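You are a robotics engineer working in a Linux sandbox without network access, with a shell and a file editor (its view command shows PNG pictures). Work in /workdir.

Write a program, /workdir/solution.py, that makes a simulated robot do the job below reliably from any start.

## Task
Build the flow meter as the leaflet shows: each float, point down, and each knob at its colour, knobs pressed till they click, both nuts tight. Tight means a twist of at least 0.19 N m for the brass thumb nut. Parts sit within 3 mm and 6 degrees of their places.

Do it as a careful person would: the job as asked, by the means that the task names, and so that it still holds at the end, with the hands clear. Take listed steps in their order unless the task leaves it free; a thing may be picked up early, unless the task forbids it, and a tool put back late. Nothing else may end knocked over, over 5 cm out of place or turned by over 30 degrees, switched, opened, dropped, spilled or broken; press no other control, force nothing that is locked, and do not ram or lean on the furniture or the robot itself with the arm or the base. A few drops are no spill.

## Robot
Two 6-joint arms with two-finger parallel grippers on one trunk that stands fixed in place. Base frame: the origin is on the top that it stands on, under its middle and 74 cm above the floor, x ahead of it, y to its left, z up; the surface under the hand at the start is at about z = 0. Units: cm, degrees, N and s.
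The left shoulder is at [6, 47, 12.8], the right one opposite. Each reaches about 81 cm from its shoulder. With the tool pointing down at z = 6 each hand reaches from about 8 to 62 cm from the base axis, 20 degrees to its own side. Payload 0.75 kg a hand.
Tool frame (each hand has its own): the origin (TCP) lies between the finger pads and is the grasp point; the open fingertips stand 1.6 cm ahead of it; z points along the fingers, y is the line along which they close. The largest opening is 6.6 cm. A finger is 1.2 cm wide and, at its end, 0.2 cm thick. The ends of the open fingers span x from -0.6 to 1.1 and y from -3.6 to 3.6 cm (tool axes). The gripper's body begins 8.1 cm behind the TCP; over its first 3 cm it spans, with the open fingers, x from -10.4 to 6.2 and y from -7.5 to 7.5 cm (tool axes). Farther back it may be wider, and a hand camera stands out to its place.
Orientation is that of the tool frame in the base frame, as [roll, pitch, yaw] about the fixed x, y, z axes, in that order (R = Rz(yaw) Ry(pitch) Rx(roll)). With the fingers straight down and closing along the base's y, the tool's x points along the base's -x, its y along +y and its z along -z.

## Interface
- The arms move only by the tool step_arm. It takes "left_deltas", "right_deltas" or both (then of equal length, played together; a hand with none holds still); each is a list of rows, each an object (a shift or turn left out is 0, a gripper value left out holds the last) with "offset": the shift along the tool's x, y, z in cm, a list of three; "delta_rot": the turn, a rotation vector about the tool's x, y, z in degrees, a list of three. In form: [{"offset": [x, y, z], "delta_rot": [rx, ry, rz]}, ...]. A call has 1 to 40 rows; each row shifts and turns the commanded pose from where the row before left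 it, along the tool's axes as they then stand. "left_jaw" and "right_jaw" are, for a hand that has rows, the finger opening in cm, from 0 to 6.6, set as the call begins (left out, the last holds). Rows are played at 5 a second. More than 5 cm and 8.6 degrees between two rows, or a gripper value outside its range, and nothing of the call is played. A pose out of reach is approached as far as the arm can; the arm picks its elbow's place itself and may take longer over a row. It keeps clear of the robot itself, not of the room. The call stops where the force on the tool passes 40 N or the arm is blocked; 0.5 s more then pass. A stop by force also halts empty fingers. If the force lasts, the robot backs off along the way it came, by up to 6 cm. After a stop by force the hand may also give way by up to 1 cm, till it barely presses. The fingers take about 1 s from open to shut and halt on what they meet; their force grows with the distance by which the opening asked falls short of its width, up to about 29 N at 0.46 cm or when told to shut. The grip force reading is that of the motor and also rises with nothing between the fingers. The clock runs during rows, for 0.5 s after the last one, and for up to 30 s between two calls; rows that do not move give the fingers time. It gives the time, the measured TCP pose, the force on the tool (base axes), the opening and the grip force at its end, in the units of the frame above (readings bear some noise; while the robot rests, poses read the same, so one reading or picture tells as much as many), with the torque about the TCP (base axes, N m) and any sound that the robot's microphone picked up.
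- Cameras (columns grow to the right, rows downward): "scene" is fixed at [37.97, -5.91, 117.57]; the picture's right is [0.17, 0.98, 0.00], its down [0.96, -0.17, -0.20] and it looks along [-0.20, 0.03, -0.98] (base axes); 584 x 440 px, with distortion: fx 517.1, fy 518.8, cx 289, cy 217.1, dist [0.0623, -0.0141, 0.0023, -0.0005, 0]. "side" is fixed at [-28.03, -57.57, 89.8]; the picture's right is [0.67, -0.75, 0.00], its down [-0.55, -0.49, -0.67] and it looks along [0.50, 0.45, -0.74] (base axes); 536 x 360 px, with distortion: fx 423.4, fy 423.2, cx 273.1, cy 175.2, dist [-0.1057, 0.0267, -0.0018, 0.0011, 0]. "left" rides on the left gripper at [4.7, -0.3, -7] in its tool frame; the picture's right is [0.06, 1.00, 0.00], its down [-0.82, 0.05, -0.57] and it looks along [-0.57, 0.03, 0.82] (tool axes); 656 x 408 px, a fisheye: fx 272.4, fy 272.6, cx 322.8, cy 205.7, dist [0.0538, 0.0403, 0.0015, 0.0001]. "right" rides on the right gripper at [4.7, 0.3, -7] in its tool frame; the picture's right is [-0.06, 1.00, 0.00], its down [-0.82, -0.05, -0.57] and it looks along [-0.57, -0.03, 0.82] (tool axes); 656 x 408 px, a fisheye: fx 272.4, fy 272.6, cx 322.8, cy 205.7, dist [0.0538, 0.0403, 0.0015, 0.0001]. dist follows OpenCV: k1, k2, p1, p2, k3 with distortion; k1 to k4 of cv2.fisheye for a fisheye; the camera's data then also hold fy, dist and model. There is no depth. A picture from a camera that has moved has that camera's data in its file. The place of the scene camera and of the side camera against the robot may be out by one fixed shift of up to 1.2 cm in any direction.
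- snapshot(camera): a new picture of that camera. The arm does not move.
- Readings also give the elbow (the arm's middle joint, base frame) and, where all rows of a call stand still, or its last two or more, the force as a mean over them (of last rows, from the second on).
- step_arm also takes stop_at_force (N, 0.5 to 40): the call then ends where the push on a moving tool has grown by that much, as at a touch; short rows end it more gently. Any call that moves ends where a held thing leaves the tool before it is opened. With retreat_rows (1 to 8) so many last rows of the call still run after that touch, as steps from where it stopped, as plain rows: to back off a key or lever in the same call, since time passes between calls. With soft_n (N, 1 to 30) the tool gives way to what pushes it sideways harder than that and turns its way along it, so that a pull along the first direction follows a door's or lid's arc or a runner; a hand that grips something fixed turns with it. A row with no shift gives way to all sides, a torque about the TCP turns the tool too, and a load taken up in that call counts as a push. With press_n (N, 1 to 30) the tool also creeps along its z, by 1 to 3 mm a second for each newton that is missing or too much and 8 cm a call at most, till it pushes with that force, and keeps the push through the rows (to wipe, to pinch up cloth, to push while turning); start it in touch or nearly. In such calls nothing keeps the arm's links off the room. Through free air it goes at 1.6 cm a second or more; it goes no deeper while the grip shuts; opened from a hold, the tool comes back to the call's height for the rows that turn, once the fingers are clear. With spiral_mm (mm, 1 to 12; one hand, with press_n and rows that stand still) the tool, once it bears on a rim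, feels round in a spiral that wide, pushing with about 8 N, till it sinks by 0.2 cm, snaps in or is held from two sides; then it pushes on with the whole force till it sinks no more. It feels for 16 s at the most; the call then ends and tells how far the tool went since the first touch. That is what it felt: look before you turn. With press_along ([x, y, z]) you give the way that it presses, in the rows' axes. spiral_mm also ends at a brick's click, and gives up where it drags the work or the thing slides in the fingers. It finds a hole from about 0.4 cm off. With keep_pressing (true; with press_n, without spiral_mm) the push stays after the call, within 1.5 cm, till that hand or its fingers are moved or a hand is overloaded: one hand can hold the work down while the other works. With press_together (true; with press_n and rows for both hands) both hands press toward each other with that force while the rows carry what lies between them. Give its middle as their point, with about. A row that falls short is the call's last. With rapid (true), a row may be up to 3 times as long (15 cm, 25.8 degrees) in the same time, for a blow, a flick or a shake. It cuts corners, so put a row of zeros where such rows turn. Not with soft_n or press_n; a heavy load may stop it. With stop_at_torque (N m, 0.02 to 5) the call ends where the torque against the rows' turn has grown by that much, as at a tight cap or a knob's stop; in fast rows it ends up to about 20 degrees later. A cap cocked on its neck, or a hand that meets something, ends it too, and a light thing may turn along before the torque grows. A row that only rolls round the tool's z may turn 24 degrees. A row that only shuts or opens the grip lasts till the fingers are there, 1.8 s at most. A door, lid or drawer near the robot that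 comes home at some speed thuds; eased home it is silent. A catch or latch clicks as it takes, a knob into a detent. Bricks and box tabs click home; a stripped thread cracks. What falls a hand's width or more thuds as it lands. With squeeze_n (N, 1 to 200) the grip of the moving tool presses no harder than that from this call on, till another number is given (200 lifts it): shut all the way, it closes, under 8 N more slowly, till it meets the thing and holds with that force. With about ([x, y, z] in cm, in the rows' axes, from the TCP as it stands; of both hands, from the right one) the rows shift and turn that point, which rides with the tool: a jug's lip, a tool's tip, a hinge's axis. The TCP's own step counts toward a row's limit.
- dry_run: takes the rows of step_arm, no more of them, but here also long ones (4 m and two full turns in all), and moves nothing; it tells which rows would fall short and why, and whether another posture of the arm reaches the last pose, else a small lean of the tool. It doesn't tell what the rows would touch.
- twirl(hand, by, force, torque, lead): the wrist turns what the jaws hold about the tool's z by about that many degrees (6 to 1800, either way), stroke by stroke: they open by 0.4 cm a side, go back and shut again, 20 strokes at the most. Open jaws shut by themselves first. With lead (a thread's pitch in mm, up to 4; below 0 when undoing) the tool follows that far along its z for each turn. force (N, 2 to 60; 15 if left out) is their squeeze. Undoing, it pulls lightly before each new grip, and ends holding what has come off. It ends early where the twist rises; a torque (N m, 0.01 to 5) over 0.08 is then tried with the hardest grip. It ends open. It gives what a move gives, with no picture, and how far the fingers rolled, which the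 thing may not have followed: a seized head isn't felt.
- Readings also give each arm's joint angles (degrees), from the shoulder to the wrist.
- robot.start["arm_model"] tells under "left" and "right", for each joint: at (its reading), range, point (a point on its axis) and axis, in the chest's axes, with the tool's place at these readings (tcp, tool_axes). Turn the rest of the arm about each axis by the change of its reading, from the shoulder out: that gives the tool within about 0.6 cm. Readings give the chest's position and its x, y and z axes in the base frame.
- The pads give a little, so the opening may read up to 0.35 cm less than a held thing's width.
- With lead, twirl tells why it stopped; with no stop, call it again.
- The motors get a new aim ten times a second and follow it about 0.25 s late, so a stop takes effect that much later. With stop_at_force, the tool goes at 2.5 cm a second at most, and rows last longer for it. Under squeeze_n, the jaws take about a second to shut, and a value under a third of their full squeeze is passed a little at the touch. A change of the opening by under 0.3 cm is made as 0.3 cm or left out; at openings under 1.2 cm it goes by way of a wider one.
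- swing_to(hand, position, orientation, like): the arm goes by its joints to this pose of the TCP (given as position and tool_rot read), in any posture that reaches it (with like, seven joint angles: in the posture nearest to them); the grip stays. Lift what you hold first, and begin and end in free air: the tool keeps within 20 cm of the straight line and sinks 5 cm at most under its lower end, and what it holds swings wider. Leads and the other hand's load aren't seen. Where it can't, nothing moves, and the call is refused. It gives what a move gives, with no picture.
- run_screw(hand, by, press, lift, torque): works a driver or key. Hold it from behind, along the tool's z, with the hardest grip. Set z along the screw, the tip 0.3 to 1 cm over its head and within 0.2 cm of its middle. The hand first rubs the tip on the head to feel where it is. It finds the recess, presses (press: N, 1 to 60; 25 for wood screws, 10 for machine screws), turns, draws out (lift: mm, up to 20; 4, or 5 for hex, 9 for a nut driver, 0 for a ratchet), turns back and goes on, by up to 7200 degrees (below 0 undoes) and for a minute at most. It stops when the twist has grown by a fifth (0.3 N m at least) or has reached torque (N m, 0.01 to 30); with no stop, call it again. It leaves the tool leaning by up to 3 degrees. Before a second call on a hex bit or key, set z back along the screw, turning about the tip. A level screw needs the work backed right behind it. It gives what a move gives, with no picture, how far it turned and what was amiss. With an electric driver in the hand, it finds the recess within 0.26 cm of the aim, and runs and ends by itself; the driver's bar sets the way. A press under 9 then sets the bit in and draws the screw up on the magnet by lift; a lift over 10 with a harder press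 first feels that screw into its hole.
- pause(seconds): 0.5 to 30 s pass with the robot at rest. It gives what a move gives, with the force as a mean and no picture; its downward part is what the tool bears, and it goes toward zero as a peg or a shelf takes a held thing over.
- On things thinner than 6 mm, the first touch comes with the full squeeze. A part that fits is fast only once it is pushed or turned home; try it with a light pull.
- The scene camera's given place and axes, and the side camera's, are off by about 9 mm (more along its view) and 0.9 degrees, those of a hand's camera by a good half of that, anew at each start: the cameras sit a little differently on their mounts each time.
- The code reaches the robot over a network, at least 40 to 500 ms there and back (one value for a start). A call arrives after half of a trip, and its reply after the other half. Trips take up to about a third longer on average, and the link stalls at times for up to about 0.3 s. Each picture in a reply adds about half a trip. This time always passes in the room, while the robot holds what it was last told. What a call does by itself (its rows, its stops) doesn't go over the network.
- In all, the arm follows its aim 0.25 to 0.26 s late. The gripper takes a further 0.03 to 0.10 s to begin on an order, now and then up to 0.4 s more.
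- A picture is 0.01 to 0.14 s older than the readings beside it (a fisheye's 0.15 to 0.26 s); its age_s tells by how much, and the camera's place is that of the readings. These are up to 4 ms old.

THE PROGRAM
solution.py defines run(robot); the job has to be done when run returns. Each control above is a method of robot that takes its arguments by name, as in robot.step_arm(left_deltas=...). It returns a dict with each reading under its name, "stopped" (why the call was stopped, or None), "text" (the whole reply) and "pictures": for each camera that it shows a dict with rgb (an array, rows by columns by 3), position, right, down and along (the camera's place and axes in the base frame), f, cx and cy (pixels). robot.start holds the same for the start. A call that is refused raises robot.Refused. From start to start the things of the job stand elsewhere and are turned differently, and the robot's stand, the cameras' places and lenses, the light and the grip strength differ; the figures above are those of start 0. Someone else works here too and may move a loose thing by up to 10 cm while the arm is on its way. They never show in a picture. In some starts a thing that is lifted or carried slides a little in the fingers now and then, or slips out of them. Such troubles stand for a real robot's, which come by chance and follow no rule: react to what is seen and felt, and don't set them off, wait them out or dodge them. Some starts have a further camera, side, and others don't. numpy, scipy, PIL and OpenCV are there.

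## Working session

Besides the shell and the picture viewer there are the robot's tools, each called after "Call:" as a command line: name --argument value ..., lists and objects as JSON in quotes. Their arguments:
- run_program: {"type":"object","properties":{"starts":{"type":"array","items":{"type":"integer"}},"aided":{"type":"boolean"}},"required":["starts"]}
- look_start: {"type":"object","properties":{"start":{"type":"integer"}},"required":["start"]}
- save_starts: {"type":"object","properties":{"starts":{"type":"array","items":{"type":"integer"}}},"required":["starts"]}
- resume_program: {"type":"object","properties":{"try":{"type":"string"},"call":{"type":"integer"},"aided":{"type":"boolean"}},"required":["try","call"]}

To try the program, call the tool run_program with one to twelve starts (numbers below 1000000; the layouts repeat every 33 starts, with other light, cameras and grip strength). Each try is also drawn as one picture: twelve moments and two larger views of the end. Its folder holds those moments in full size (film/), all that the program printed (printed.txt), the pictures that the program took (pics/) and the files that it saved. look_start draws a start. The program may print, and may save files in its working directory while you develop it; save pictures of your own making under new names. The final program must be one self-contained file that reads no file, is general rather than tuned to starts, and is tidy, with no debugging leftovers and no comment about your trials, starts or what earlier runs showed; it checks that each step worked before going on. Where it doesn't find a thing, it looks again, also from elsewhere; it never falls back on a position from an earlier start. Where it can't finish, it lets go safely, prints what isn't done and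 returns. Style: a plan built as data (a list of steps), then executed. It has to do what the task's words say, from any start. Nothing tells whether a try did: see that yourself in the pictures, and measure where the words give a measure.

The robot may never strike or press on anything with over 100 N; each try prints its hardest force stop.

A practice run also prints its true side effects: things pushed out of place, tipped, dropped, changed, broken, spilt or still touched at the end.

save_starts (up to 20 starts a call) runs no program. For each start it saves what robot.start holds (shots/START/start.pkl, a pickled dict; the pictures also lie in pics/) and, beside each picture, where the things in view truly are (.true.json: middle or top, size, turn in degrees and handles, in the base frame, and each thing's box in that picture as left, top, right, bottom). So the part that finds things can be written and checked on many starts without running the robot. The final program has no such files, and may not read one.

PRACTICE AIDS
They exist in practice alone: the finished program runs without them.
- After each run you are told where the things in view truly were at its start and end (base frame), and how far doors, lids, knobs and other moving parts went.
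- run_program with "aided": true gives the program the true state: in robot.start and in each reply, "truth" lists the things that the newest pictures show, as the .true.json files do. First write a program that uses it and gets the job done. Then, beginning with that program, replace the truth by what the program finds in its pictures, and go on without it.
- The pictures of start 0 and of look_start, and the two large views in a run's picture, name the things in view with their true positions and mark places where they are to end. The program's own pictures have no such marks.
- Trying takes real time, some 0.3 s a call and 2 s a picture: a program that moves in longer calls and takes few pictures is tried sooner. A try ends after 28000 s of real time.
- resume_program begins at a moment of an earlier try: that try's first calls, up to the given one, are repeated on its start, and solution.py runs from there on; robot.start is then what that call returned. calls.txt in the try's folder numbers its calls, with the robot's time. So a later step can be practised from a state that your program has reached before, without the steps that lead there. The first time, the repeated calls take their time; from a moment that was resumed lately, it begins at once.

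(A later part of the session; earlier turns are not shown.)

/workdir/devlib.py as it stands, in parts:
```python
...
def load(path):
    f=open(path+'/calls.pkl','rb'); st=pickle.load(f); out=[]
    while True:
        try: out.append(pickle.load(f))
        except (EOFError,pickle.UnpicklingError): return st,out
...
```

View /workdir/runs/021_start5/film.png

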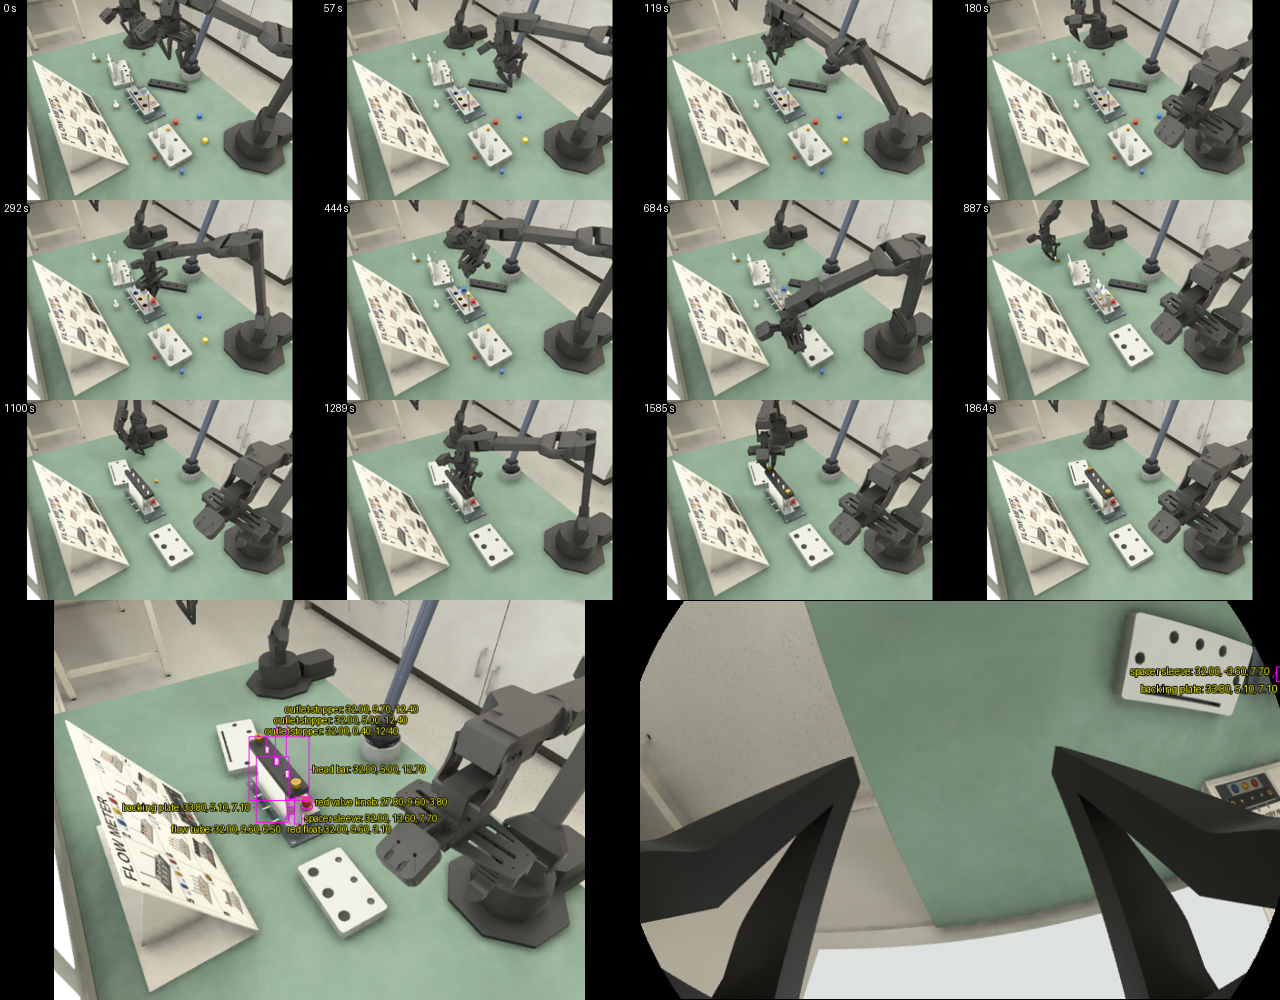

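```bash
cd /workdir && sed -n '/STEP 13/,$p' runs/021_start5/log.txt | cut -c1-210
```

```text
 533   872 STEP 13 real 659
 534   872 stopper right cost 0.7 final True lean 0 0 at [ 39.24 -40.38   2.39] opening 3.7
 537   882   stopper 0.84/46 [ 0.14 -0.07  0.05 -0.02  0.06  0.  ] | err [ 0.91 -0.06  0.14] tilt 0/0
 542   888   stopper 0.84/49 [ 0.06  0.    0.09 -0.01  0.04  0.  ] | err [ 0.96 -0.08  0.23] tilt 0/0
 543   890   grip off [ 0.15  0.08  0.19  0.3  -0.33 -0.09] width 2.12 force 33.0
 547   900   load 0.60/35 [ 0.04 -0.    0.    0.02  0.1   0.  ] w 2.12 | err [0.13 0.07 0.01] tilt 1/1
 547   900   load 0.60/35 [ 0.04 -0.    0.    0.02  0.1   0.  ] w 2.12 | err [0.13 0.06 0.01] tilt 1/1
 547   900   meter 0.90/134 [ 0.05 -0.   -0.05 -0.06  0.01  0.13]
 550   903   load 0.58/34 [ 0.01 -0.   -0.01 -0.01 -0.25  0.  ] w 2.12 | err [0.18 0.12 0.14] tilt 2/1
 550   903   load 0.58/34 [ 0.01 -0.   -0.02 -0.01 -0.38  0.  ] w 2.12 | err [0.17 0.12 0.15] tilt 2/1
 550   903   meter 0.91/128 [ 0.02  0.01 -0.02 -0.05  0.03  0.15]
 555   910   settled [-0.    0.07  1.2   0.15  0.01] F [3.4, 5.3, -0.1] 2.12 
 556   912   plunged [ 0.06  0.04  0.04  0.06 -0.19] F [5.7, 11.7, 2.2] 2.12 
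 557   913   push 5 [ 0.12  0.04  0.06  0.05 -0.49] F [3.2, 5.7, 11.1] 2.12 
 558   914   push 12 [ 0.11  0.04  0.07  0.05 -0.49] F [-1.6, -2.0, 14.3] 2.12 
 559   916   push 16 [ 0.12  0.05  0.07  0.04 -0.59] F [1.7, 2.8, 21.3] 2.12 
 560   917   release [ 0.11  0.03  0.06  0.05 -0.5 ] F [-0.2, -0.3, 0.0] 2.12 
 564   921   seat 0.83/47 [-0.    0.08  0.12  0.42 -0.34 -0.  ] | err [0.1  0.08 0.15] tilt 0/0
 564   921 STEP 14 real 695
 565   921 backing plate right cost 2.6 final True lean 12 13 at [ 35.35 -20.21   5.34] opening 1.8
 565   921 TROUBLE backing plate: the right arm finds no free way
 570   929 backing plate right cost 2.6 final True lean 12 13 at [ 35.35 -20.21   5.34] opening 1.8
 573   936   rack 0.93/79 [-0.06 -0.02  0.04  0.01  0.01 -0.33]
 573   936   backing plate 0.81/34 [-0.06 -0.05  0.04  0.01 -0.05 -0.41]
 578   942   rack 0.87/63 [-0.04 -0.01  0.06  0.01  0.01 -0.25]
 578   942   backing plate 0.76/34 [-0.03 -0.03  0.06  0.06  0.39 -0.03]
 579   944   grip off [ 0.13 -0.03  0.08  0.03  0.22 -0.04] width 0.29 force 32.7
 583   952   load 0.71/41 [-0.    0.01  0.01  0.03 -0.64  0.18] w 0.29 | err [-0.03  0.04  0.12] tilt 2/2
 583   952   load 0.69/40 [ 0.04  0.    0.05 -0.01 -1.11  0.13] w 0.29 | err [-0.03  0.04  0.08] tilt 2/2
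 583   952   meter 0.94/60 [-0.02  0.04 -0.03  0.01 -0.08  0.08]
 586   955   load 0.73/43 [ 0.    0.    0.   -0.08  0.    0.03] w 0.29 | err [0.01 0.1  0.05] tilt 2/2
 586   955   load 0.73/43 [ 0.01  0.   -0.   -0.08 -0.04  0.02] w 0.29 | err [0.01 0.09 0.05] tilt 2/2
 586   955   meter 0.91/47 [-0.04  0.02 -0.05  0.01 -0.09  0.07]
 595   967   settled [-0.07 -0.03  0.79 -0.16  0.12] F [5.0, 8.7, 1.5] 0.29 
 596   968   plunged [ 0.01  0.01 -0.05 -0.05  0.02] F [5.2, 10.6, 1.2] 0.29 
 596   968   release [ 0.01  0.01 -0.05 -0.05  0.02] F [5.2, 10.6, 1.2] 0.29 
 600   973   seat 0.72/32 [ 0.09 -0.    0.04  0.25 -0.   -0.05] | err [-0.03 -0.07  0.02] tilt 0/0
 600   973 STEP 15 real 735
 601   973 head bar left cost 1.0 final True lean 0 0 at [14.48  1.59  0.8 ] opening 5.8
 605   991   head bar 0.79/92 [-0.08  0.05  0.09  0.21 -0.    0.06] | err [ 0.05 -0.23  0.09] tilt 0/0
 609   996   head bar 0.73/86 [ 0.01  0.    0.05 -0.01 -0.01 -0.02] | err [ 0.05 -0.24  0.14] tilt 0/0
 610   998   grip off [-0.07 -0.01  0.07  0.06 -0.08  0.01] width 4.38 force 32.6
 614  1006   load 0.68/80 [ 0.03  0.    0.03  0.01 -0.19 -0.07] w 4.38 | err [0.04 0.15 0.17] tilt 1/1
 614  1006   load 0.68/80 [ 0.03  0.    0.03  0.01 -0.2  -0.07] w 4.38 | err [0.04 0.15 0.17] tilt 1/1
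 614  1006   meter 0.98/20 [ 0.02 -0.   -0.   -0.01  0.   -0.06]
 617  1009   load 0.68/79 [ 0.   -0.   -0.    0.01  0.02 -0.01] w 4.38 | err [0.02 0.04 0.12] tilt 0/0
 617  1009   load 0.68/79 [ 0.01 -0.   -0.01  0.01  0.02 -0.01] w 4.38 | err [0.02 0.04 0.12] tilt 0/0
 617  1009   meter 0.88/22 [ 0.   -0.02 -0.01 -0.   -0.   -0.01]
 623  1018   settled [ 0.07  0.03  3.39  0.05 -0.09] F [2.4, -3.9, -0.2] 4.38 
 624  1019   plunged [-0.02 -0.11  2.58 -0.15 -0.09] F [3.1, -4.8, 1.2] 4.38 
 626  1022   push 5 [-0.01 -0.16  0.1   0.07  0.1 ] F [3.5, -6.8, 9.4] 4.38 
 627  1023   push 12 [-0.01 -0.16  0.09  0.48  0.39] F [3.7, -5.6, 14.8] 4.38 
 628  1025   push 16 [-0.01 -0.15  0.08  0.78  0.58] F [4.1, -8.2, 17.4] 4.38 
 629  1026   release [-0.02 -0.16  0.11  0.88  0.57] F [2.3, -3.9, 0.9] 4.38 
 633  1030   seat 0.73/73 [ 0.02  0.15  0.08 -0.33  0.06 -0.06] | err [0.03 0.13 0.11] tilt 0/0
 633  1030 STEP 16 real 777
 634  1030 nut right cost 3.6 final False lean 0 0 at [ 37.8  -37.63   0.78] opening 3.3
 638  1045   nut 0.82/70 [ 0.17 -0.04 -0.01 -0.02 -0.01  0.  ]
 643  1052   nut 0.70/60 [ 0.03 -0.    0.02 -0.03  0.02 -0.  ]
 644  1053   grip off [0.1  0.07 0.01 0.05 0.14 0.01] width 1.86 force 33.1
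 648  1062   load 0.67/56 [ 0.01  0.01 -0.01  0.   -0.85 -0.  ] w 1.86
 648  1062   load 0.69/57 [ 0.    0.01  0.01 -0.   -2.68 -0.  ] w 1.86
 651  1066   load 0.69/57 [ 0.01  0.   -0.01  0.01 -0.98 -0.  ] w 1.86
 651  1066   load 0.71/59 [ 0.01  0.   -0.01 -0.   -1.79 -0.  ] w 1.86
 657  1074   down [ 0.04  0.04  0.04 -0.08 -0.05] F [0.8, 0.9, 0.8] 1.86 
 680  1076 nut right cost 9.3 final True lean 37 38 at [ 11.96 -30.67   0.58] opening 2.8
 683  1091   nut 0.70/64 [ 0.16  0.02  0.1   0.01 -0.06  0.  ]
 686  1096 TROUBLE nut: the right arm stopped: out of reach
 691  1101 nut left cost 0.9 final True lean 0 0 at [18.  -4.   0.7] opening 3.3
 696  1123   nut 0.83/71 [ 0.19  0.02 -0.02 -0.   -0.01 -0.  ]
 700  1128   nut 0.77/65 [ 0.04  0.02  0.    0.01 -0.03 -0.  ]
 701  1130   grip off [ 0.04 -0.03  0.11 -0.14 -0.12  0.03] width 1.86 force 33.0
 705  1137   load 0.69/57 [ 0.04 -0.    0.09 -0.   -1.42 -0.  ] w 1.86
 705  1137   load 0.74/60 [ 0.01  0.    0.13 -0.   -2.94 -0.  ] w 1.86
 705  1137   meter 0.93/115 [ 0.01  0.    0.04 -0.03  0.06 -0.04]
 708  1141   load 0.73/60 [-0.01  0.    0.02 -0.   -0.83 -0.  ] w 1.86
 708  1141   load 0.75/61 [-0.04  0.    0.06 -0.   -1.79 -0.  ] w 1.86
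 708  1141   meter 0.94/110 [ 0.    0.02  0.   -0.02  0.04 -0.06]
 714  1149   settled [-0.08 -0.01  1.25 -0.02  0.09] F [-1.2, 1.4, 0.5] 1.86 
 715  1151   plunged [ 0.15 -0.01  0.36 -0.04 -0.21] F [0.4, -1.4, 2.4] 1.86 
 715  1151   release [ 0.15 -0.01  0.36 -0.04 -0.21] F [0.4, -1.4, 2.4] 1.86 
 719  1154   seat 0.84/71 [ 0.06 -0.09  0.61 -0.71 -0.28  0.  ]
 722  1163   nut 0.82/70 [0.04 0.02 0.6 ]
 735  1185   stroke 140 [0.0, 0.05, 0.08, 0.06, 0.08, 0.07, 0.06, 0.09, 0.07] ['heard: snap']
 748  1213   stroke 140 [0.07, 0.06, 0.09, 0.07, 0.09, 0.05, 0.09, 0.09, 0.1, 0.06, 0.06, 0.07] ['heard: snap']
 763  1244   stroke 140 [0.1, 0.06, 0.06, 0.07, 0.08, 0.03, 0.06, 0.09, 0.04, 0.06, 0.07, 0.06] ['heard: snap']
 775  1271   stroke 140 [0.04, 0.06, 0.07, 0.06, 0.06, 0.05, 0.09, 0.07, 0.07, 0.06, 0.14, 0.12] ['heard: snap']
 787  1297   stroke 140 [0.07, 0.06, 0.14, 0.12, 0.07, 0.05, 0.08, 0.04, 0.1, 0.07, 0.09, 0.08] ['heard: snap']
 801  1326   stroke 140 [0.1, 0.07, 0.09, 0.08, 0.06, 0.07, 0.09, 0.03, 0.04, 0.07, 0.07, 0.11] ['heard: snap']
 816  1357   stroke 140 [0.04, 0.07, 0.07, 0.11, 0.09, 0.09, 0.06, 0.05, 0.03, 0.07, 0.09, 0.08] ['heard: snap']
 838  1394   stroke 140 [0.07, 0.09, 0.09, 0.17, 0.29, 0.17, 0.17, 0.28, 0.33, 0.34, 0.16, 0.26] ['heard: snap']
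 849  1414   stroke -110 [0.17, 0.28, 0.33, 0.34, 0.16, 0.26, 0.27, 0.26, 0.15, 0.14, 0.32, 0.38] ['heard: snap']
 852  1416   nut 0.83/70 [0.07 0.02 0.04]
 852  1416 STEP 17 real 1080
 853  1416 nut right cost 1.0 final True lean 0 0 at [ 11.8  -30.64   0.68] opening 3.3
 857  1429   nut 0.84/72 [ 0.2  -0.23 -0.01 -0.   -0.   -0.  ]
 862  1436   nut 0.69/58 [0.02 0.02 0.03 0.01 0.01 0.  ]
 863  1437   grip off [ 0.02 -0.19  0.14 -0.15  0.02 -0.25] width 1.86 force 33.3
 867  1446   load 0.62/52 [ 0.01  0.01 -0.03  0.    0.13 -0.  ] w 1.86
 867  1446   load 0.64/54 [ 0.04  0.01 -0.06 -0.01 -2.72 -0.  ] w 1.86
 867  1446   meter 0.93/83 [-0.01 -0.02 -0.01 -0.   -0.01  0.04]
 870  1450   load 0.62/52 [-0.    0.    0.   -0.   -0.08  0.  ] w 1.86
 870  1450   load 0.63/53 [ 0.    0.    0.   -0.01 -2.1  -0.  ] w 1.86
 870  1450   meter 0.93/87 [-0.03 -0.02 -0.01  0.01 -0.01  0.07]
 874  1455   settled [-0.   -0.02  1.14 -0.19  0.15] F [5.2, 8.6, 1.6] 1.86 
 876  1458   plunged [ 0.09  0.01  0.37 -0.02 -0.98] F [-0.1, 0.2, 1.8] 1.86 
 876  1458   release [ 0.09  0.01  0.37 -0.02 -0.98] F [-0.1, 0.2, 1.8] 1.86 
 880  1462   seat 0.77/66 [ 0.07  0.1   0.62  0.19 -0.28 -0.  ]
 883  1471   nut 0.76/65 [-0.08 -0.04  0.58]
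 898  1495   stroke 140 [0.0, 0.09, 0.08, 0.09, 0.08, 0.11, 0.06, 0.1, 0.13] []
 912  1525   stroke 140 [0.11, 0.06, 0.1, 0.13, 0.14, 0.09, 0.12, 0.09, 0.1, 0.08, 0.09, 0.08] []
 927  1555   stroke 140 [0.1, 0.08, 0.09, 0.08, 0.1, 0.07, 0.06, 0.06, 0.11, 0.11, 0.08, 0.12] []
 947  1593   stroke 140 [0.11, 0.11, 0.08, 0.12, 0.11, 0.14, 0.15, 0.11, 0.16, 0.14, 0.11, 0.2] []
 975  1634   stroke 60 [0.13, 0.16, 0.12, 0.18, 0.2, 0.18, 0.16, 0.18, 0.15, 0.12, 0.15, 0.12] []
 999  1668   stroke -45 [0.18, 0.2, 0.17, 0.16, 0.24, 0.21, 0.21, 0.28, 0.23, 0.22, 0.21, 0.18] []
1023  1697   stroke -45 [0.12, 0.12, 0.12, 0.25, 0.24, 0.23, 0.23, 0.21, 0.22, 0.29, 0.24, 0.22] []
1042  1722   stroke -70 [0.22, 0.29, 0.24, 0.22, 0.03, 0.0, 0.06, 0.09, 0.37, 0.36, 0.32, 0.38] []
1045  1725   nut 0.77/66 [-0.06  0.04  0.38]
1045  1725 TROUBLE nut: a nut does not come tight
1052  1736   nut 0.72/61 [-0.1  -0.05  0.29]
1078  1767   stroke 26 [0.2, 0.17, 0.19, 0.15, 0.13, 0.18, 0.13, 0.1, 0.1, 0.12, 0.23, 0.22] []
1101  1798   stroke -80 [0.19, 0.15, 0.13, 0.19, 0.18, 0.13, 0.19, 0.14, 0.19, 0.26, 0.22, 0.31] []
1124  1825   stroke -81 [0.09, 0.12, 0.18, 0.17, 0.1, 0.14, 0.19, 0.19, 0.16, 0.26, 0.24, 0.26] []
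1147  1853   stroke -80 [0.11, 0.17, 0.18, 0.2, 0.19, 0.22, 0.24, 0.27, 0.28, 0.32, 0.28, 0.29] []
1150  1855   nut 0.75/63 [-0.04  0.01  0.3 ]
1151  1864 END real 1856
```

```bash
cd /workdir && sed -n '/STEP 16/,$p' runs/021_start8/log.txt | cut -c1-170 | grep -v load; cat > tmp/n1.py <<'E'
from dv import *
st,calls=load('runs/'+sys.argv[1]); a=int(sys.argv[2]); b=int(sys.argv[3])
for i,(n,kw,r) in enumerate(calls):
    if a<=i+1<=b and n=='step_arm':
        h='left' if 'left_deltas' in kw else 'right'
        extra=[l for l in r['text'].splitlines() if not l.startswith(('left','right','chest','time_s'))]
        print(i+1,len(kw[h+'_deltas']),kw.get(h+'_jaw',''),r[h+'_position'],r[h+'_tool_rot'],'F',r[h+'_contact_force'],'T',r[h+'_wrist_torque'],r[h+'_grip_width'],r[h+'_joint angles'][-1],*extra)
E
python3 tmp/n1.py 021_start5 884 1000
```

```text
 721  1307 STEP 16 real 946
 722  1307 nut right cost 1.9 final True lean 15 15 at [ 26.56 -40.79   0.72] opening 3.3
 725  1318   nut 0.81/69 [ 0.05  0.04 -0.04  0.01  0.03  0.  ]
 730  1326   nut 0.74/67 [ 0.07 -0.01 -0.02 -0.01  0.03  0.  ]
 731  1328   grip off [ 0.16 -0.03  0.11 -0.05 -0.34 -0.04] width 1.84 force 32.9
 735  1337   meter 0.98/10 [ 0.   -0.05 -0.01  0.01 -0.    0.02]
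 738  1340   meter 0.99/8 [ 0.01 -0.03 -0.01  0.   -0.    0.01]
 743  1348   settled [-0.02  0.    1.07 -0.05  0.09] F [2.5, 4.6, -0.1] 1.84 
 744  1349   plunged [ 0.15  0.02  0.53  0.26 -0.38] F [3.7, 11.9, 3.9] 1.84 
 744  1349   release [ 0.15  0.02  0.53  0.26 -0.38] F [3.7, 11.9, 3.9] 1.84 
 748  1353   seat 0.80/73 [ 0.06  0.12  0.56 -0.14  0.4  -0.  ]
 752  1372   nut 0.78/66 [0.06 0.04 0.6 ]
 766  1396   stroke 140 [0.0, 0.08, 0.09, 0.04, 0.1, 0.08, 0.08, 0.1, 0.08] ['heard: snap']
 778  1424   stroke 140 [0.08, 0.08, 0.1, 0.08, 0.1, 0.09, 0.06, 0.11, 0.07, 0.09, 0.1, 0.09] ['heard: snap']
 790  1452   stroke 139 [0.07, 0.09, 0.1, 0.09, 0.1, 0.08, 0.1, 0.06, 0.08, 0.07, 0.1, 0.08] ['heard: snap']
 805  1484   stroke 140 [0.08, 0.07, 0.1, 0.08, 0.06, 0.06, 0.1, 0.1, 0.07, 0.12, 0.09, 0.09] ['heard: snap']
 819  1515   stroke 140 [0.07, 0.12, 0.09, 0.09, 0.07, 0.04, 0.04, 0.05, 0.1, 0.09, 0.08, 0.07] ['heard: snap']
 833  1546   stroke 140 [0.1, 0.09, 0.08, 0.07, 0.1, 0.07, 0.11, 0.08, 0.08, 0.07, 0.13, 0.1] ['heard: snap']
 846  1575   stroke 140 [0.08, 0.07, 0.13, 0.1, 0.13, 0.09, 0.08, 0.07, 0.11, 0.09, 0.08, 0.07] ['heard: snap']
 864  1608   stroke 100 [0.08, 0.12, 0.08, 0.06, 0.09, 0.22, 0.23, 0.3, 0.33, 0.32, 0.34, 0.33] ['heard: snap']
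 867  1611   nut 0.78/66 [0.02 0.01 0.05]
 867  1611 STEP 17 real 1198
 868  1611 nut right cost 1.0 final True lean 0 0 at [ 16.43 -36.3    0.76] opening 3.3
 873  1627   nut 0.83/70 [ 0.1   0.01 -0.02 -0.    0.   -0.  ]
 877  1632   nut 0.75/64 [ 0.07 -0.01 -0.03 -0.01  0.02 -0.  ]
 878  1634   grip off [ 0.11  0.07  0.04  0.2  -0.32  0.12] width 1.89 force 32.7
 882  1642   meter 0.94/87 [-0.02 -0.    0.02  0.02  0.01  0.04]
 885  1646   meter 0.94/87 [ 0.02 -0.02 -0.    0.03  0.   -0.  ]
 891  1655   settled [-0.05 -0.03  1.18 -0.03  0.05] F [0.1, 2.7, 1.8] 1.89 
 892  1657   plunged [ 0.11  0.    0.49  0.05 -0.66] F [1.4, 2.3, 2.0] 1.89 
 892  1657   release [ 0.11  0.    0.49  0.05 -0.66] F [1.4, 2.3, 2.0] 1.89 
 896  1661   seat 0.84/71 [ 0.09  0.07  0.61  0.37  0.27 -0.  ]
 899  1670   nut 0.79/67 [ 0.02 -0.    0.56]
 912  1693   stroke 140 [0.0, 0.12, 0.13, 0.12, 0.11, 0.1, 0.06, 0.09, 0.12] ['heard: snap']
 924  1721   stroke 139 [0.1, 0.06, 0.09, 0.12, 0.09, 0.07, 0.09, 0.07, 0.09, 0.1, 0.1, 0.1] ['heard: snap']
 941  1756   stroke 140 [0.09, 0.1, 0.1, 0.1, 0.09, 0.11, 0.12, 0.08, 0.05, 0.09, 0.14, 0.07] ['heard: snap']
 956  1788   stroke 140 [0.05, 0.09, 0.14, 0.07, 0.11, 0.09, 0.05, 0.11, 0.08, 0.12, 0.12, 0.11] ['heard: snap']
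 971  1820   stroke 140 [0.08, 0.12, 0.12, 0.11, 0.1, 0.12, 0.07, 0.08, 0.04, 0.08, 0.1, 0.09] ['heard: snap']
 987  1854   stroke 140 [0.04, 0.08, 0.1, 0.09, 0.13, 0.1, 0.1, 0.08, 0.08, 0.13, 0.13, 0.11] ['heard: snap']
 999  1882   stroke 140 [0.08, 0.13, 0.13, 0.11, 0.09, 0.06, 0.1, 0.11, 0.12, 0.1, 0.09, 0.07] ['heard: snap']
1020  1919   stroke 115 [0.1, 0.04, 0.18, 0.2, 0.18, 0.17, 0.17, 0.26, 0.26, 0.33, 0.35, 0.37] ['heard: snap']
1023  1922   nut 0.79/68 [0.12 0.01 0.05]
1024  1929 END real 1581
884 8  [32.68, -3.77, 16.05] [175.8, -2.1, 17.8] F [2.1, 2.0, 2.2] T [-0.03, 0.04, -0.03] 3.36 -137.9
885 3  [32.53, -3.84, 15.59] [175.4, -1.7, 18.1] F [4.9, 7.7, 1.5] T [-0.08, 0.01, 0.06] 3.36 -138.1
886 3  [32.45, -3.82, 15.42] [175.6, -1.5, 17.9] F [4.2, 5.9, -0.3] T [0.04, -0.04, 0.01] 3.36 -137.9
887 3  [32.55, -3.99, 15.54] [175.3, -1.4, 17.9] F [2.4, 3.9, 0.8] T [-0.06, -0.01, -0.01] 3.36 -138.0
888 3  [32.68, -3.85, 15.7] [175.6, -1.9, 17.6] F [5.0, 5.6, 0.4] T [-0.07, 0.0, 0.05] 3.36 -137.7
889 1 0.0 [32.64, -3.88, 15.72] [175.5, -1.8, 17.6] F [0.8, 1.3, -0.2] T [0.08, 0.01, 0.04] 1.88 -137.7
890 5  [32.6, -3.85, 15.76] [177.4, -4.0, -17.0] F [1.0, 0.5, 0.5] T [0.0, 0.03, 0.09] 1.88 -103.0
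891 5  [32.67, -3.77, 15.69] [-179.5, -4.7, -51.9] F [2.8, 2.4, 0.4] T [-0.15, 0.09, 0.08] 1.88 -68.2
892 5  [32.72, -3.75, 15.68] [-176.7, -3.5, -87.3] F [5.1, 6.7, 0.4] T [-0.09, 0.1, 0.09] 1.88 -32.9
893 5  [32.75, -3.76, 15.73] [-175.2, -0.9, -122.1] F [6.1, 8.1, 1.0] T [-0.17, -0.12, 0.08] 1.88 2.0
894 5  [32.79, -3.8, 15.73] [-175.5, 2.0, -157.0] F [2.7, 0.4, -0.2] T [-0.06, -0.18, 0.11] 1.88 36.9
895 5  [32.8, -3.86, 15.71] [-177.3, 4.1, 167.9] F [4.5, 4.9, -0.1] T [-0.14, -0.09, 0.06] 1.88 72.0
896 5  [32.78, -3.9, 15.71] [180.0, 5.0, 132.8] F [0.9, -2.1, -1.4] T [0.02, -0.07, 0.1] 1.88 107.0
897 5  [32.73, -3.93, 15.69] [177.2, 4.2, 97.7] F [-0.8, -1.0, -0.6] T [0.07, -0.08, 0.13] 1.88 142.0
898 1 3.34 [32.58, -3.9, 15.69] [177.6, 4.1, 97.6] F [1.4, 1.1, -0.8] T [0.05, -0.08, 0.06] 3.39 142.1
899 40  [32.62, -3.92, 15.88] [176.7, -3.6, -8.1] F [1.8, 2.6, 1.3] T [-0.04, 0.09, -0.07] 3.39 -111.9
900 4  [32.6, -3.93, 15.88] [175.4, -1.8, 17.0] F [-1.4, -0.1, 0.8] T [-0.03, 0.06, -0.06] 3.39 -137.1
901 3  [32.64, -3.82, 15.82] [175.6, -1.8, 18.0] F [3.9, 7.6, 1.6] T [-0.08, -0.01, 0.05] 3.39 -138.1
902 3  [32.59, -3.92, 15.71] [175.4, -1.7, 18.0] F [3.5, 6.4, 1.0] T [-0.02, -0.04, 0.03] 3.39 -138.1
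903 1 0.0 [32.58, -3.89, 15.69] [175.5, -1.7, 18.1] F [4.3, 8.3, 1.3] T [-0.03, 0.03, 0.06] 1.86 -138.1
904 5  [32.6, -3.79, 15.65] [177.5, -4.0, -16.7] F [3.8, 5.9, -0.1] T [-0.17, 0.06, 0.14] 1.86 -103.2
905 5  [32.65, -3.71, 15.64] [-179.5, -4.7, -51.7] F [3.1, 3.5, -0.4] T [-0.05, 0.0, 0.09] 1.86 -68.3
906 5  [32.7, -3.69, 15.64] [-176.7, -3.5, -86.6] F [3.5, 6.4, 0.1] T [-0.12, 0.04, 0.12] 1.86 -33.6
907 5  [32.77, -3.74, 15.64] [-175.2, -0.9, -121.9] F [5.4, 6.5, -0.7] T [-0.15, -0.01, 0.09] 1.86 1.8
908 5  [32.83, -3.79, 15.63] [-175.5, 1.9, -156.8] F [2.3, 1.3, -1.5] T [-0.01, -0.23, 0.1] 1.86 36.7
909 5  [32.84, -3.88, 15.61] [-177.3, 4.1, 168.2] F [6.2, 8.2, 0.0] T [-0.06, -0.09, 0.08] 1.86 71.6
910 5  [32.8, -3.93, 15.59] [-180.0, 5.0, 132.9] F [1.4, -0.3, -0.1] T [-0.01, -0.16, 0.09] 1.86 106.8
911 5  [32.72, -3.96, 15.61] [177.3, 4.2, 98.2] F [0.6, -2.1, -0.6] T [-0.03, -0.17, 0.08] 1.86 141.5
912 1 3.34 [32.56, -4.0, 15.61] [177.8, 4.2, 97.7] F [-0.1, -1.8, -1.9] T [0.07, -0.03, 0.03] 3.36 142.0
913 40  [32.68, -3.95, 15.62] [176.7, -3.7, -8.1] F [3.5, 6.0, 2.4] T [-0.03, 0.06, -0.08] 3.36 -112.0
914 4  [32.64, -3.98, 15.54] [175.5, -1.9, 17.0] F [2.3, 3.9, 1.1] T [0.08, -0.02, -0.06] 3.36 -137.1
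915 3  [32.52, -3.94, 15.41] [175.4, -1.7, 18.3] F [4.2, 6.1, -0.4] T [0.02, 0.0, 0.07] 3.36 -138.3
916 3  [32.54, -3.96, 15.73] [175.5, -1.6, 17.8] F [2.2, 4.2, -1.6] T [-0.05, 0.0, 0.1] 3.36 -137.9
917 3  [32.59, -3.85, 15.57] [175.4, -1.7, 17.9] F [4.2, 8.3, 2.1] T [-0.1, 0.0, 0.04] 3.36 -137.9
918 1 0.0 [32.6, -3.87, 15.53] [175.4, -1.7, 17.9] F [4.9, 8.1, 1.9] T [-0.03, 0.07, 0.07] 1.86 -137.9
919 5  [32.6, -3.81, 15.52] [177.3, -4.0, -16.7] F [4.6, 7.1, -1.4] T [-0.24, 0.05, 0.1] 1.86 -103.3
920 5  [32.65, -3.75, 15.47] [-179.7, -4.7, -51.7] F [8.1, 11.5, 1.5] T [-0.16, 0.18, 0.07] 1.86 -68.3
921 5  [32.71, -3.73, 15.5] [-176.8, -3.6, -87.0] F [3.8, 5.4, -0.3] T [-0.11, 0.12, 0.06] 1.86 -33.1
922 5  [32.77, -3.75, 15.47] [-175.2, -1.1, -122.0] F [8.1, 10.9, 0.3] T [-0.09, 0.07, 0.06] 1.86 1.9
923 5  [32.81, -3.8, 15.46] [-175.4, 1.8, -156.8] F [9.6, 12.9, 0.6] T [-0.14, -0.11, 0.11] 1.86 36.7
924 5  [32.8, -3.87, 15.46] [-177.1, 4.1, 168.1] F [6.3, 8.4, 0.1] T [-0.09, -0.02, 0.11] 1.86 71.8
925 5  [32.76, -3.92, 15.45] [-179.9, 5.0, 132.9] F [7.2, 9.4, 0.4] T [-0.1, -0.07, 0.08] 1.86 106.9
926 5  [32.73, -3.95, 15.45] [177.3, 4.2, 97.9] F [2.3, 3.0, 0.2] T [0.06, -0.13, 0.12] 1.86 141.8
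927 1 3.34 [32.53, -4.05, 15.46] [177.9, 4.5, 97.8] F [1.8, 0.9, -0.7] T [0.02, -0.01, 0.05] 3.36 141.9
928 40  [32.75, -4.23, 15.22] [176.3, -3.4, -8.1] F [1.0, 0.2, -0.8] T [0.12, -0.02, -0.06] 3.39 -112.2
929 4  [32.7, -4.21, 15.22] [175.1, -1.6, 17.3] F [3.5, 5.6, 1.2] T [0.01, 0.04, -0.07] 3.36 -137.6
930 3  [32.48, -4.12, 15.24] [175.1, -1.5, 17.9] F [3.5, 7.2, 0.5] T [-0.06, 0.06, 0.02] 3.36 -137.9
931 3  [32.47, -4.23, 15.29] [175.0, -1.0, 18.0] F [3.7, 6.0, 2.2] T [-0.04, 0.01, 0.05] 3.36 -138.1
932 3  [32.43, -4.32, 15.25] [174.6, -1.0, 17.6] F [0.8, 0.9, 0.9] T [0.05, -0.06, 0.08] 3.36 -137.6
933 3  [32.33, -4.24, 15.28] [174.7, -0.7, 17.6] F [-0.6, -2.3, -1.2] T [0.01, -0.04, 0.01] 3.36 -137.7
934 3  [32.46, -4.13, 15.24] [175.0, -1.1, 18.1] F [4.3, 5.8, 6.5] T [0.0, 0.1, 0.08] 3.33 -138.1
935 3  [32.46, -4.13, 15.25] [174.9, -1.1, 17.7] F [2.4, 3.1, 3.3] T [-0.03, 0.08, 0.06] 3.36 -137.7
936 3  [32.46, -4.14, 15.25] [174.8, -1.1, 17.8] F [1.8, 2.4, 2.5] T [0.1, -0.04, 0.1] 3.36 -137.8
937 3  [32.46, -4.12, 15.24] [174.9, -1.2, 17.8] F [3.1, 4.9, 7.4] T [0.01, 0.08, 0.13] 3.33 -137.8
938 1 0.0 [32.35, -3.95, 15.21] [175.2, -1.3, 17.9] F [2.0, 4.0, 3.5] T [-0.01, 0.06, 0.06] 1.86 -137.7
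939 5  [32.34, -3.72, 15.21] [177.3, -3.8, -16.3] F [1.4, 6.0, 0.2] T [-0.04, -0.04, 0.11] 1.86 -103.4
940 5  [32.45, -3.54, 15.19] [-179.4, -4.5, -51.5] F [8.6, 14.5, 3.2] T [-0.28, 0.17, 0.14] 1.86 -68.2
941 5  [32.66, -3.49, 15.2] [-176.6, -2.9, -86.9] F [7.6, 11.7, -0.3] T [-0.12, 0.15, 0.15] 1.86 -33.1
942 5  [32.86, -3.57, 15.2] [-175.5, -0.4, -122.1] F [7.9, 13.2, 0.4] T [0.0, 0.04, 0.11] 1.86 2.0
943 5  [33.01, -3.73, 15.23] [-175.7, 2.3, -156.9] F [7.0, 8.5, 0.0] T [0.09, -0.27, 0.16] 1.86 36.7
944 5  [33.01, -3.93, 15.21] [-177.4, 4.1, 168.0] F [6.8, 8.4, 0.2] T [0.05, -0.15, 0.14] 1.86 71.7
945 5  [32.94, -4.08, 15.19] [-179.7, 5.0, 132.6] F [5.4, 7.7, 4.6] T [0.01, 0.0, 0.11] 1.86 107.0
946 5  [32.78, -4.17, 15.21] [177.8, 4.5, 97.9] F [5.0, 5.2, 5.7] T [0.18, -0.12, 0.2] 1.86 141.6
947 1 3.34 [32.31, -4.09, 15.22] [178.1, 4.7, 97.6] F [1.6, 4.3, 5.4] T [-0.05, 0.05, 0.06] 3.33 142.3
948 40  [33.47, -4.73, 15.27] [175.9, -3.6, -9.4] F [-0.2, -3.5, 2.9] T [0.03, -0.01, -0.08] 3.36 -111.8
949 4  [33.29, -4.41, 15.23] [175.0, -1.6, 16.1] F [1.4, 1.0, 4.0] T [0.02, -0.06, -0.14] 3.36 -137.1
950 3  [33.25, -4.4, 15.23] [175.0, -1.3, 17.0] F [2.1, -1.6, 1.6] T [0.16, -0.13, -0.05] 3.39 -137.9
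951 3  [33.0, -4.4, 15.24] [174.7, -1.1, 17.5] F [6.2, 3.8, 6.8] T [-0.04, 0.01, 0.01] 3.31 -138.2
952 3  [32.96, -4.32, 15.24] [174.6, -1.4, 17.3] F [5.2, 3.1, 4.9] T [0.02, 0.0, 0.05] 3.31 -137.8
953 3  [31.75, -3.53, 15.21] [175.4, -0.8, 18.5] F [1.7, 4.2, 1.6] T [-0.09, -0.06, 0.0] 3.36 -137.8
954 3  [31.77, -3.57, 15.21] [175.2, -0.9, 18.8] F [2.7, 6.2, 4.3] T [-0.03, 0.0, 0.04] 3.36 -138.0
955 3  [31.82, -3.58, 15.23] [175.1, -1.0, 18.9] F [-0.9, -0.8, 0.7] T [0.16, 0.07, 0.11] 3.39 -138.1
956 3  [32.41, -3.96, 15.23] [175.0, -1.3, 17.9] F [3.8, 8.4, 3.5] T [-0.05, 0.01, 0.1] 3.36 -137.7
957 3  [32.77, -4.19, 15.21] [175.0, -1.3, 17.4] F [1.7, 4.9, 1.4] T [0.01, 0.01, 0.06] 3.36 -137.7
958 1 0.0 [32.48, -3.9, 15.2] [175.4, -1.3, 17.7] F [2.7, 6.5, -0.9] T [0.06, 0.11, 0.04] 1.86 -137.7
959 1  [32.47, -3.89, 15.2] [175.7, -1.8, 12.7] F [4.4, 9.3, 3.8] T [-0.05, 0.1, 0.1] 1.86 -132.7
960 1  [32.47, -3.87, 15.2] [175.8, -2.2, 8.1] F [3.1, 9.3, 0.4] T [0.03, 0.1, 0.08] 1.86 -128.0
961 1  [32.46, -3.85, 15.2] [176.1, -2.5, 3.3] F [3.1, 8.6, -0.4] T [-0.04, 0.09, 0.06] 1.86 -123.2
962 1  [32.47, -3.82, 15.2] [176.4, -2.9, -2.0] F [3.4, 9.9, 0.0] T [0.05, 0.09, 0.1] 1.86 -117.9
963 5  [32.52, -3.69, 15.18] [179.1, -4.3, -36.7] F [5.9, 10.5, -0.4] T [-0.18, 0.14, 0.13] 1.86 -83.3
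964 5  [32.64, -3.61, 15.2] [-177.9, -3.9, -71.8] F [3.8, 8.4, -0.6] T [-0.15, 0.03, 0.16] 1.83 -48.2
965 5  [32.75, -3.66, 15.18] [-176.0, -1.9, -106.8] F [6.5, 12.7, -0.7] T [-0.19, -0.13, 0.12] 1.83 -13.3
966 5  [32.86, -3.71, 15.2] [-175.5, 0.8, -142.0] F [5.4, 10.2, 0.6] T [0.05, -0.22, 0.18] 1.83 21.8
967 1  [32.87, -3.72, 15.21] [-175.6, 1.2, -147.1] F [4.4, 7.4, 0.0] T [0.1, -0.23, 0.2] 1.83 26.9
968 1  [32.88, -3.74, 15.21] [-175.6, 1.5, -152.0] F [4.0, 6.9, -0.3] T [0.05, -0.21, 0.18] 1.83 31.8
969 1  [32.89, -3.75, 15.21] [-175.8, 1.9, -157.0] F [3.6, 7.7, 0.2] T [0.06, -0.26, 0.16] 1.83 36.8
970 1  [32.89, -3.78, 15.19] [-175.9, 2.2, -162.1] F [2.2, 3.7, -1.2] T [0.05, -0.22, 0.18] 1.83 41.9
971 1  [32.89, -3.8, 15.19] [-176.1, 2.6, -167.1] F [5.4, 9.8, 0.5] T [-0.05, -0.15, 0.15] 1.83 46.9
972 1  [32.89, -3.81, 15.19] [-176.3, 2.9, -172.0] F [4.4, 9.0, 0.3] T [-0.06, -0.18, 0.12] 1.83 51.8
973 1  [32.91, -3.86, 15.19] [-176.5, 3.2, -177.0] F [7.7, 13.9, 1.2] T [-0.1, -0.12, 0.15] 1.83 56.8
974 1  [32.91, -3.87, 15.19] [-176.8, 3.5, 177.8] F [7.8, 15.9, 2.6] T [-0.09, -0.08, 0.12] 1.83 62.0
975 1 3.34 [32.75, -4.24, 15.22] [-175.8, 3.0, 177.5] F [3.4, 4.6, 1.3] T [0.03, -0.04, 0.07] 3.33 62.2
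976 31  [33.13, -4.42, 15.23] [175.3, -1.4, 16.7] F [-3.3, -5.9, -2.9] T [0.05, -0.05, -0.05] 3.39 -137.6
977 3  [33.06, -4.46, 15.24] [175.0, -1.4, 17.0] F [2.6, 3.9, 0.2] T [0.06, -0.06, -0.06] 3.36 -137.8
978 3  [32.95, -4.5, 15.24] [174.8, -1.2, 17.2] F [5.3, 7.4, 5.5] T [-0.04, -0.04, 0.02] 3.31 -137.9
979 3  [32.89, -4.49, 15.26] [174.5, -0.9, 17.3] F [3.0, 2.1, 2.0] T [0.08, -0.12, -0.01] 3.33 -137.9
980 3  [32.22, -4.06, 15.26] [174.9, -0.7, 17.8] F [0.8, 0.8, 0.2] T [-0.1, 0.05, 0.05] 3.33 -137.7
981 3  [31.95, -3.76, 15.23] [175.1, -1.1, 18.4] F [2.6, 7.5, 5.8] T [0.04, 0.06, -0.02] 3.33 -137.8
982 3  [31.97, -3.76, 15.24] [175.1, -1.2, 18.4] F [1.2, 3.2, 2.2] T [0.07, -0.03, 0.04] 3.36 -137.8
983 3  [31.98, -3.78, 15.22] [175.3, -1.3, 18.4] F [3.2, 8.4, 4.2] T [0.1, -0.02, 0.05] 3.36 -137.8
984 3  [32.0, -3.81, 15.22] [175.3, -1.0, 18.3] F [2.3, 8.1, 6.9] T [0.05, 0.05, 0.04] 3.36 -137.9
985 1 0.0 [32.19, -4.0, 15.2] [175.2, -1.0, 18.0] F [1.4, 6.2, 6.2] T [0.01, 0.02, 0.09] 1.83 -137.8
986 5  [32.16, -3.69, 15.2] [177.3, -3.5, -16.3] F [2.5, 10.5, 1.1] T [-0.2, 0.07, 0.19] 1.83 -103.3
987 1  [32.17, -3.65, 15.2] [177.8, -3.7, -21.1] F [1.7, 7.0, 0.3] T [-0.28, 0.11, 0.18] 1.83 -98.5
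988 1  [32.2, -3.59, 15.17] [178.3, -3.9, -26.4] F [4.7, 11.3, 2.0] T [-0.3, 0.08, 0.2] 1.83 -93.2
989 1  [32.22, -3.55, 15.17] [178.7, -4.0, -31.2] F [4.1, 12.5, 1.9] T [-0.25, 0.07, 0.17] 1.83 -88.4
990 1  [32.24, -3.52, 15.19] [179.2, -4.1, -36.2] F [5.3, 11.9, 0.1] T [-0.26, 0.19, 0.16] 1.83 -83.4
991 1  [32.27, -3.48, 15.19] [179.7, -4.1, -41.4] F [7.0, 14.7, 0.2] T [-0.24, 0.17, 0.24] 1.83 -78.3
992 1  [32.31, -3.43, 15.19] [-179.8, -4.1, -46.2] F [6.6, 13.5, 0.2] T [-0.25, 0.18, 0.21] 1.83 -73.5
993 1  [32.34, -3.39, 15.19] [-179.3, -4.1, -51.4] F [6.3, 13.6, 0.4] T [-0.2, 0.17, 0.21] 1.83 -68.3
994 1  [32.39, -3.38, 15.19] [-178.8, -4.0, -56.4] F [3.4, 9.5, -0.3] T [0.07, 0.06, 0.28] 1.83 -63.3
995 1  [32.44, -3.37, 15.2] [-178.4, -3.9, -61.4] F [5.8, 12.8, -0.1] T [-0.15, 0.21, 0.23] 1.83 -58.4
996 1  [32.47, -3.37, 15.19] [-178.0, -3.7, -66.3] F [5.2, 9.9, -0.1] T [0.16, 0.03, 0.22] 1.83 -53.4
997 1  [32.51, -3.36, 15.19] [-177.6, -3.6, -71.5] F [7.7, 15.3, -0.1] T [-0.18, 0.23, 0.21] 1.83 -48.3
998 1  [32.55, -3.32, 15.23] [-177.2, -3.3, -76.5] F [7.8, 15.9, 0.3] T [-0.15, 0.19, 0.18] 1.83 -43.3
999 1 3.34 [32.21, -3.93, 15.23] [-178.7, -4.5, -76.8] F [-0.7, 3.1, 3.8] T [0.14, -0.11, 0.14] 3.33 -43.2
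1000 15  [34.37, -4.71, 15.24] [175.3, -2.6, 14.9] F [7.2, 9.9, 2.7] T [-0.07, 0.12, -0.33] 3.48 -136.8
```

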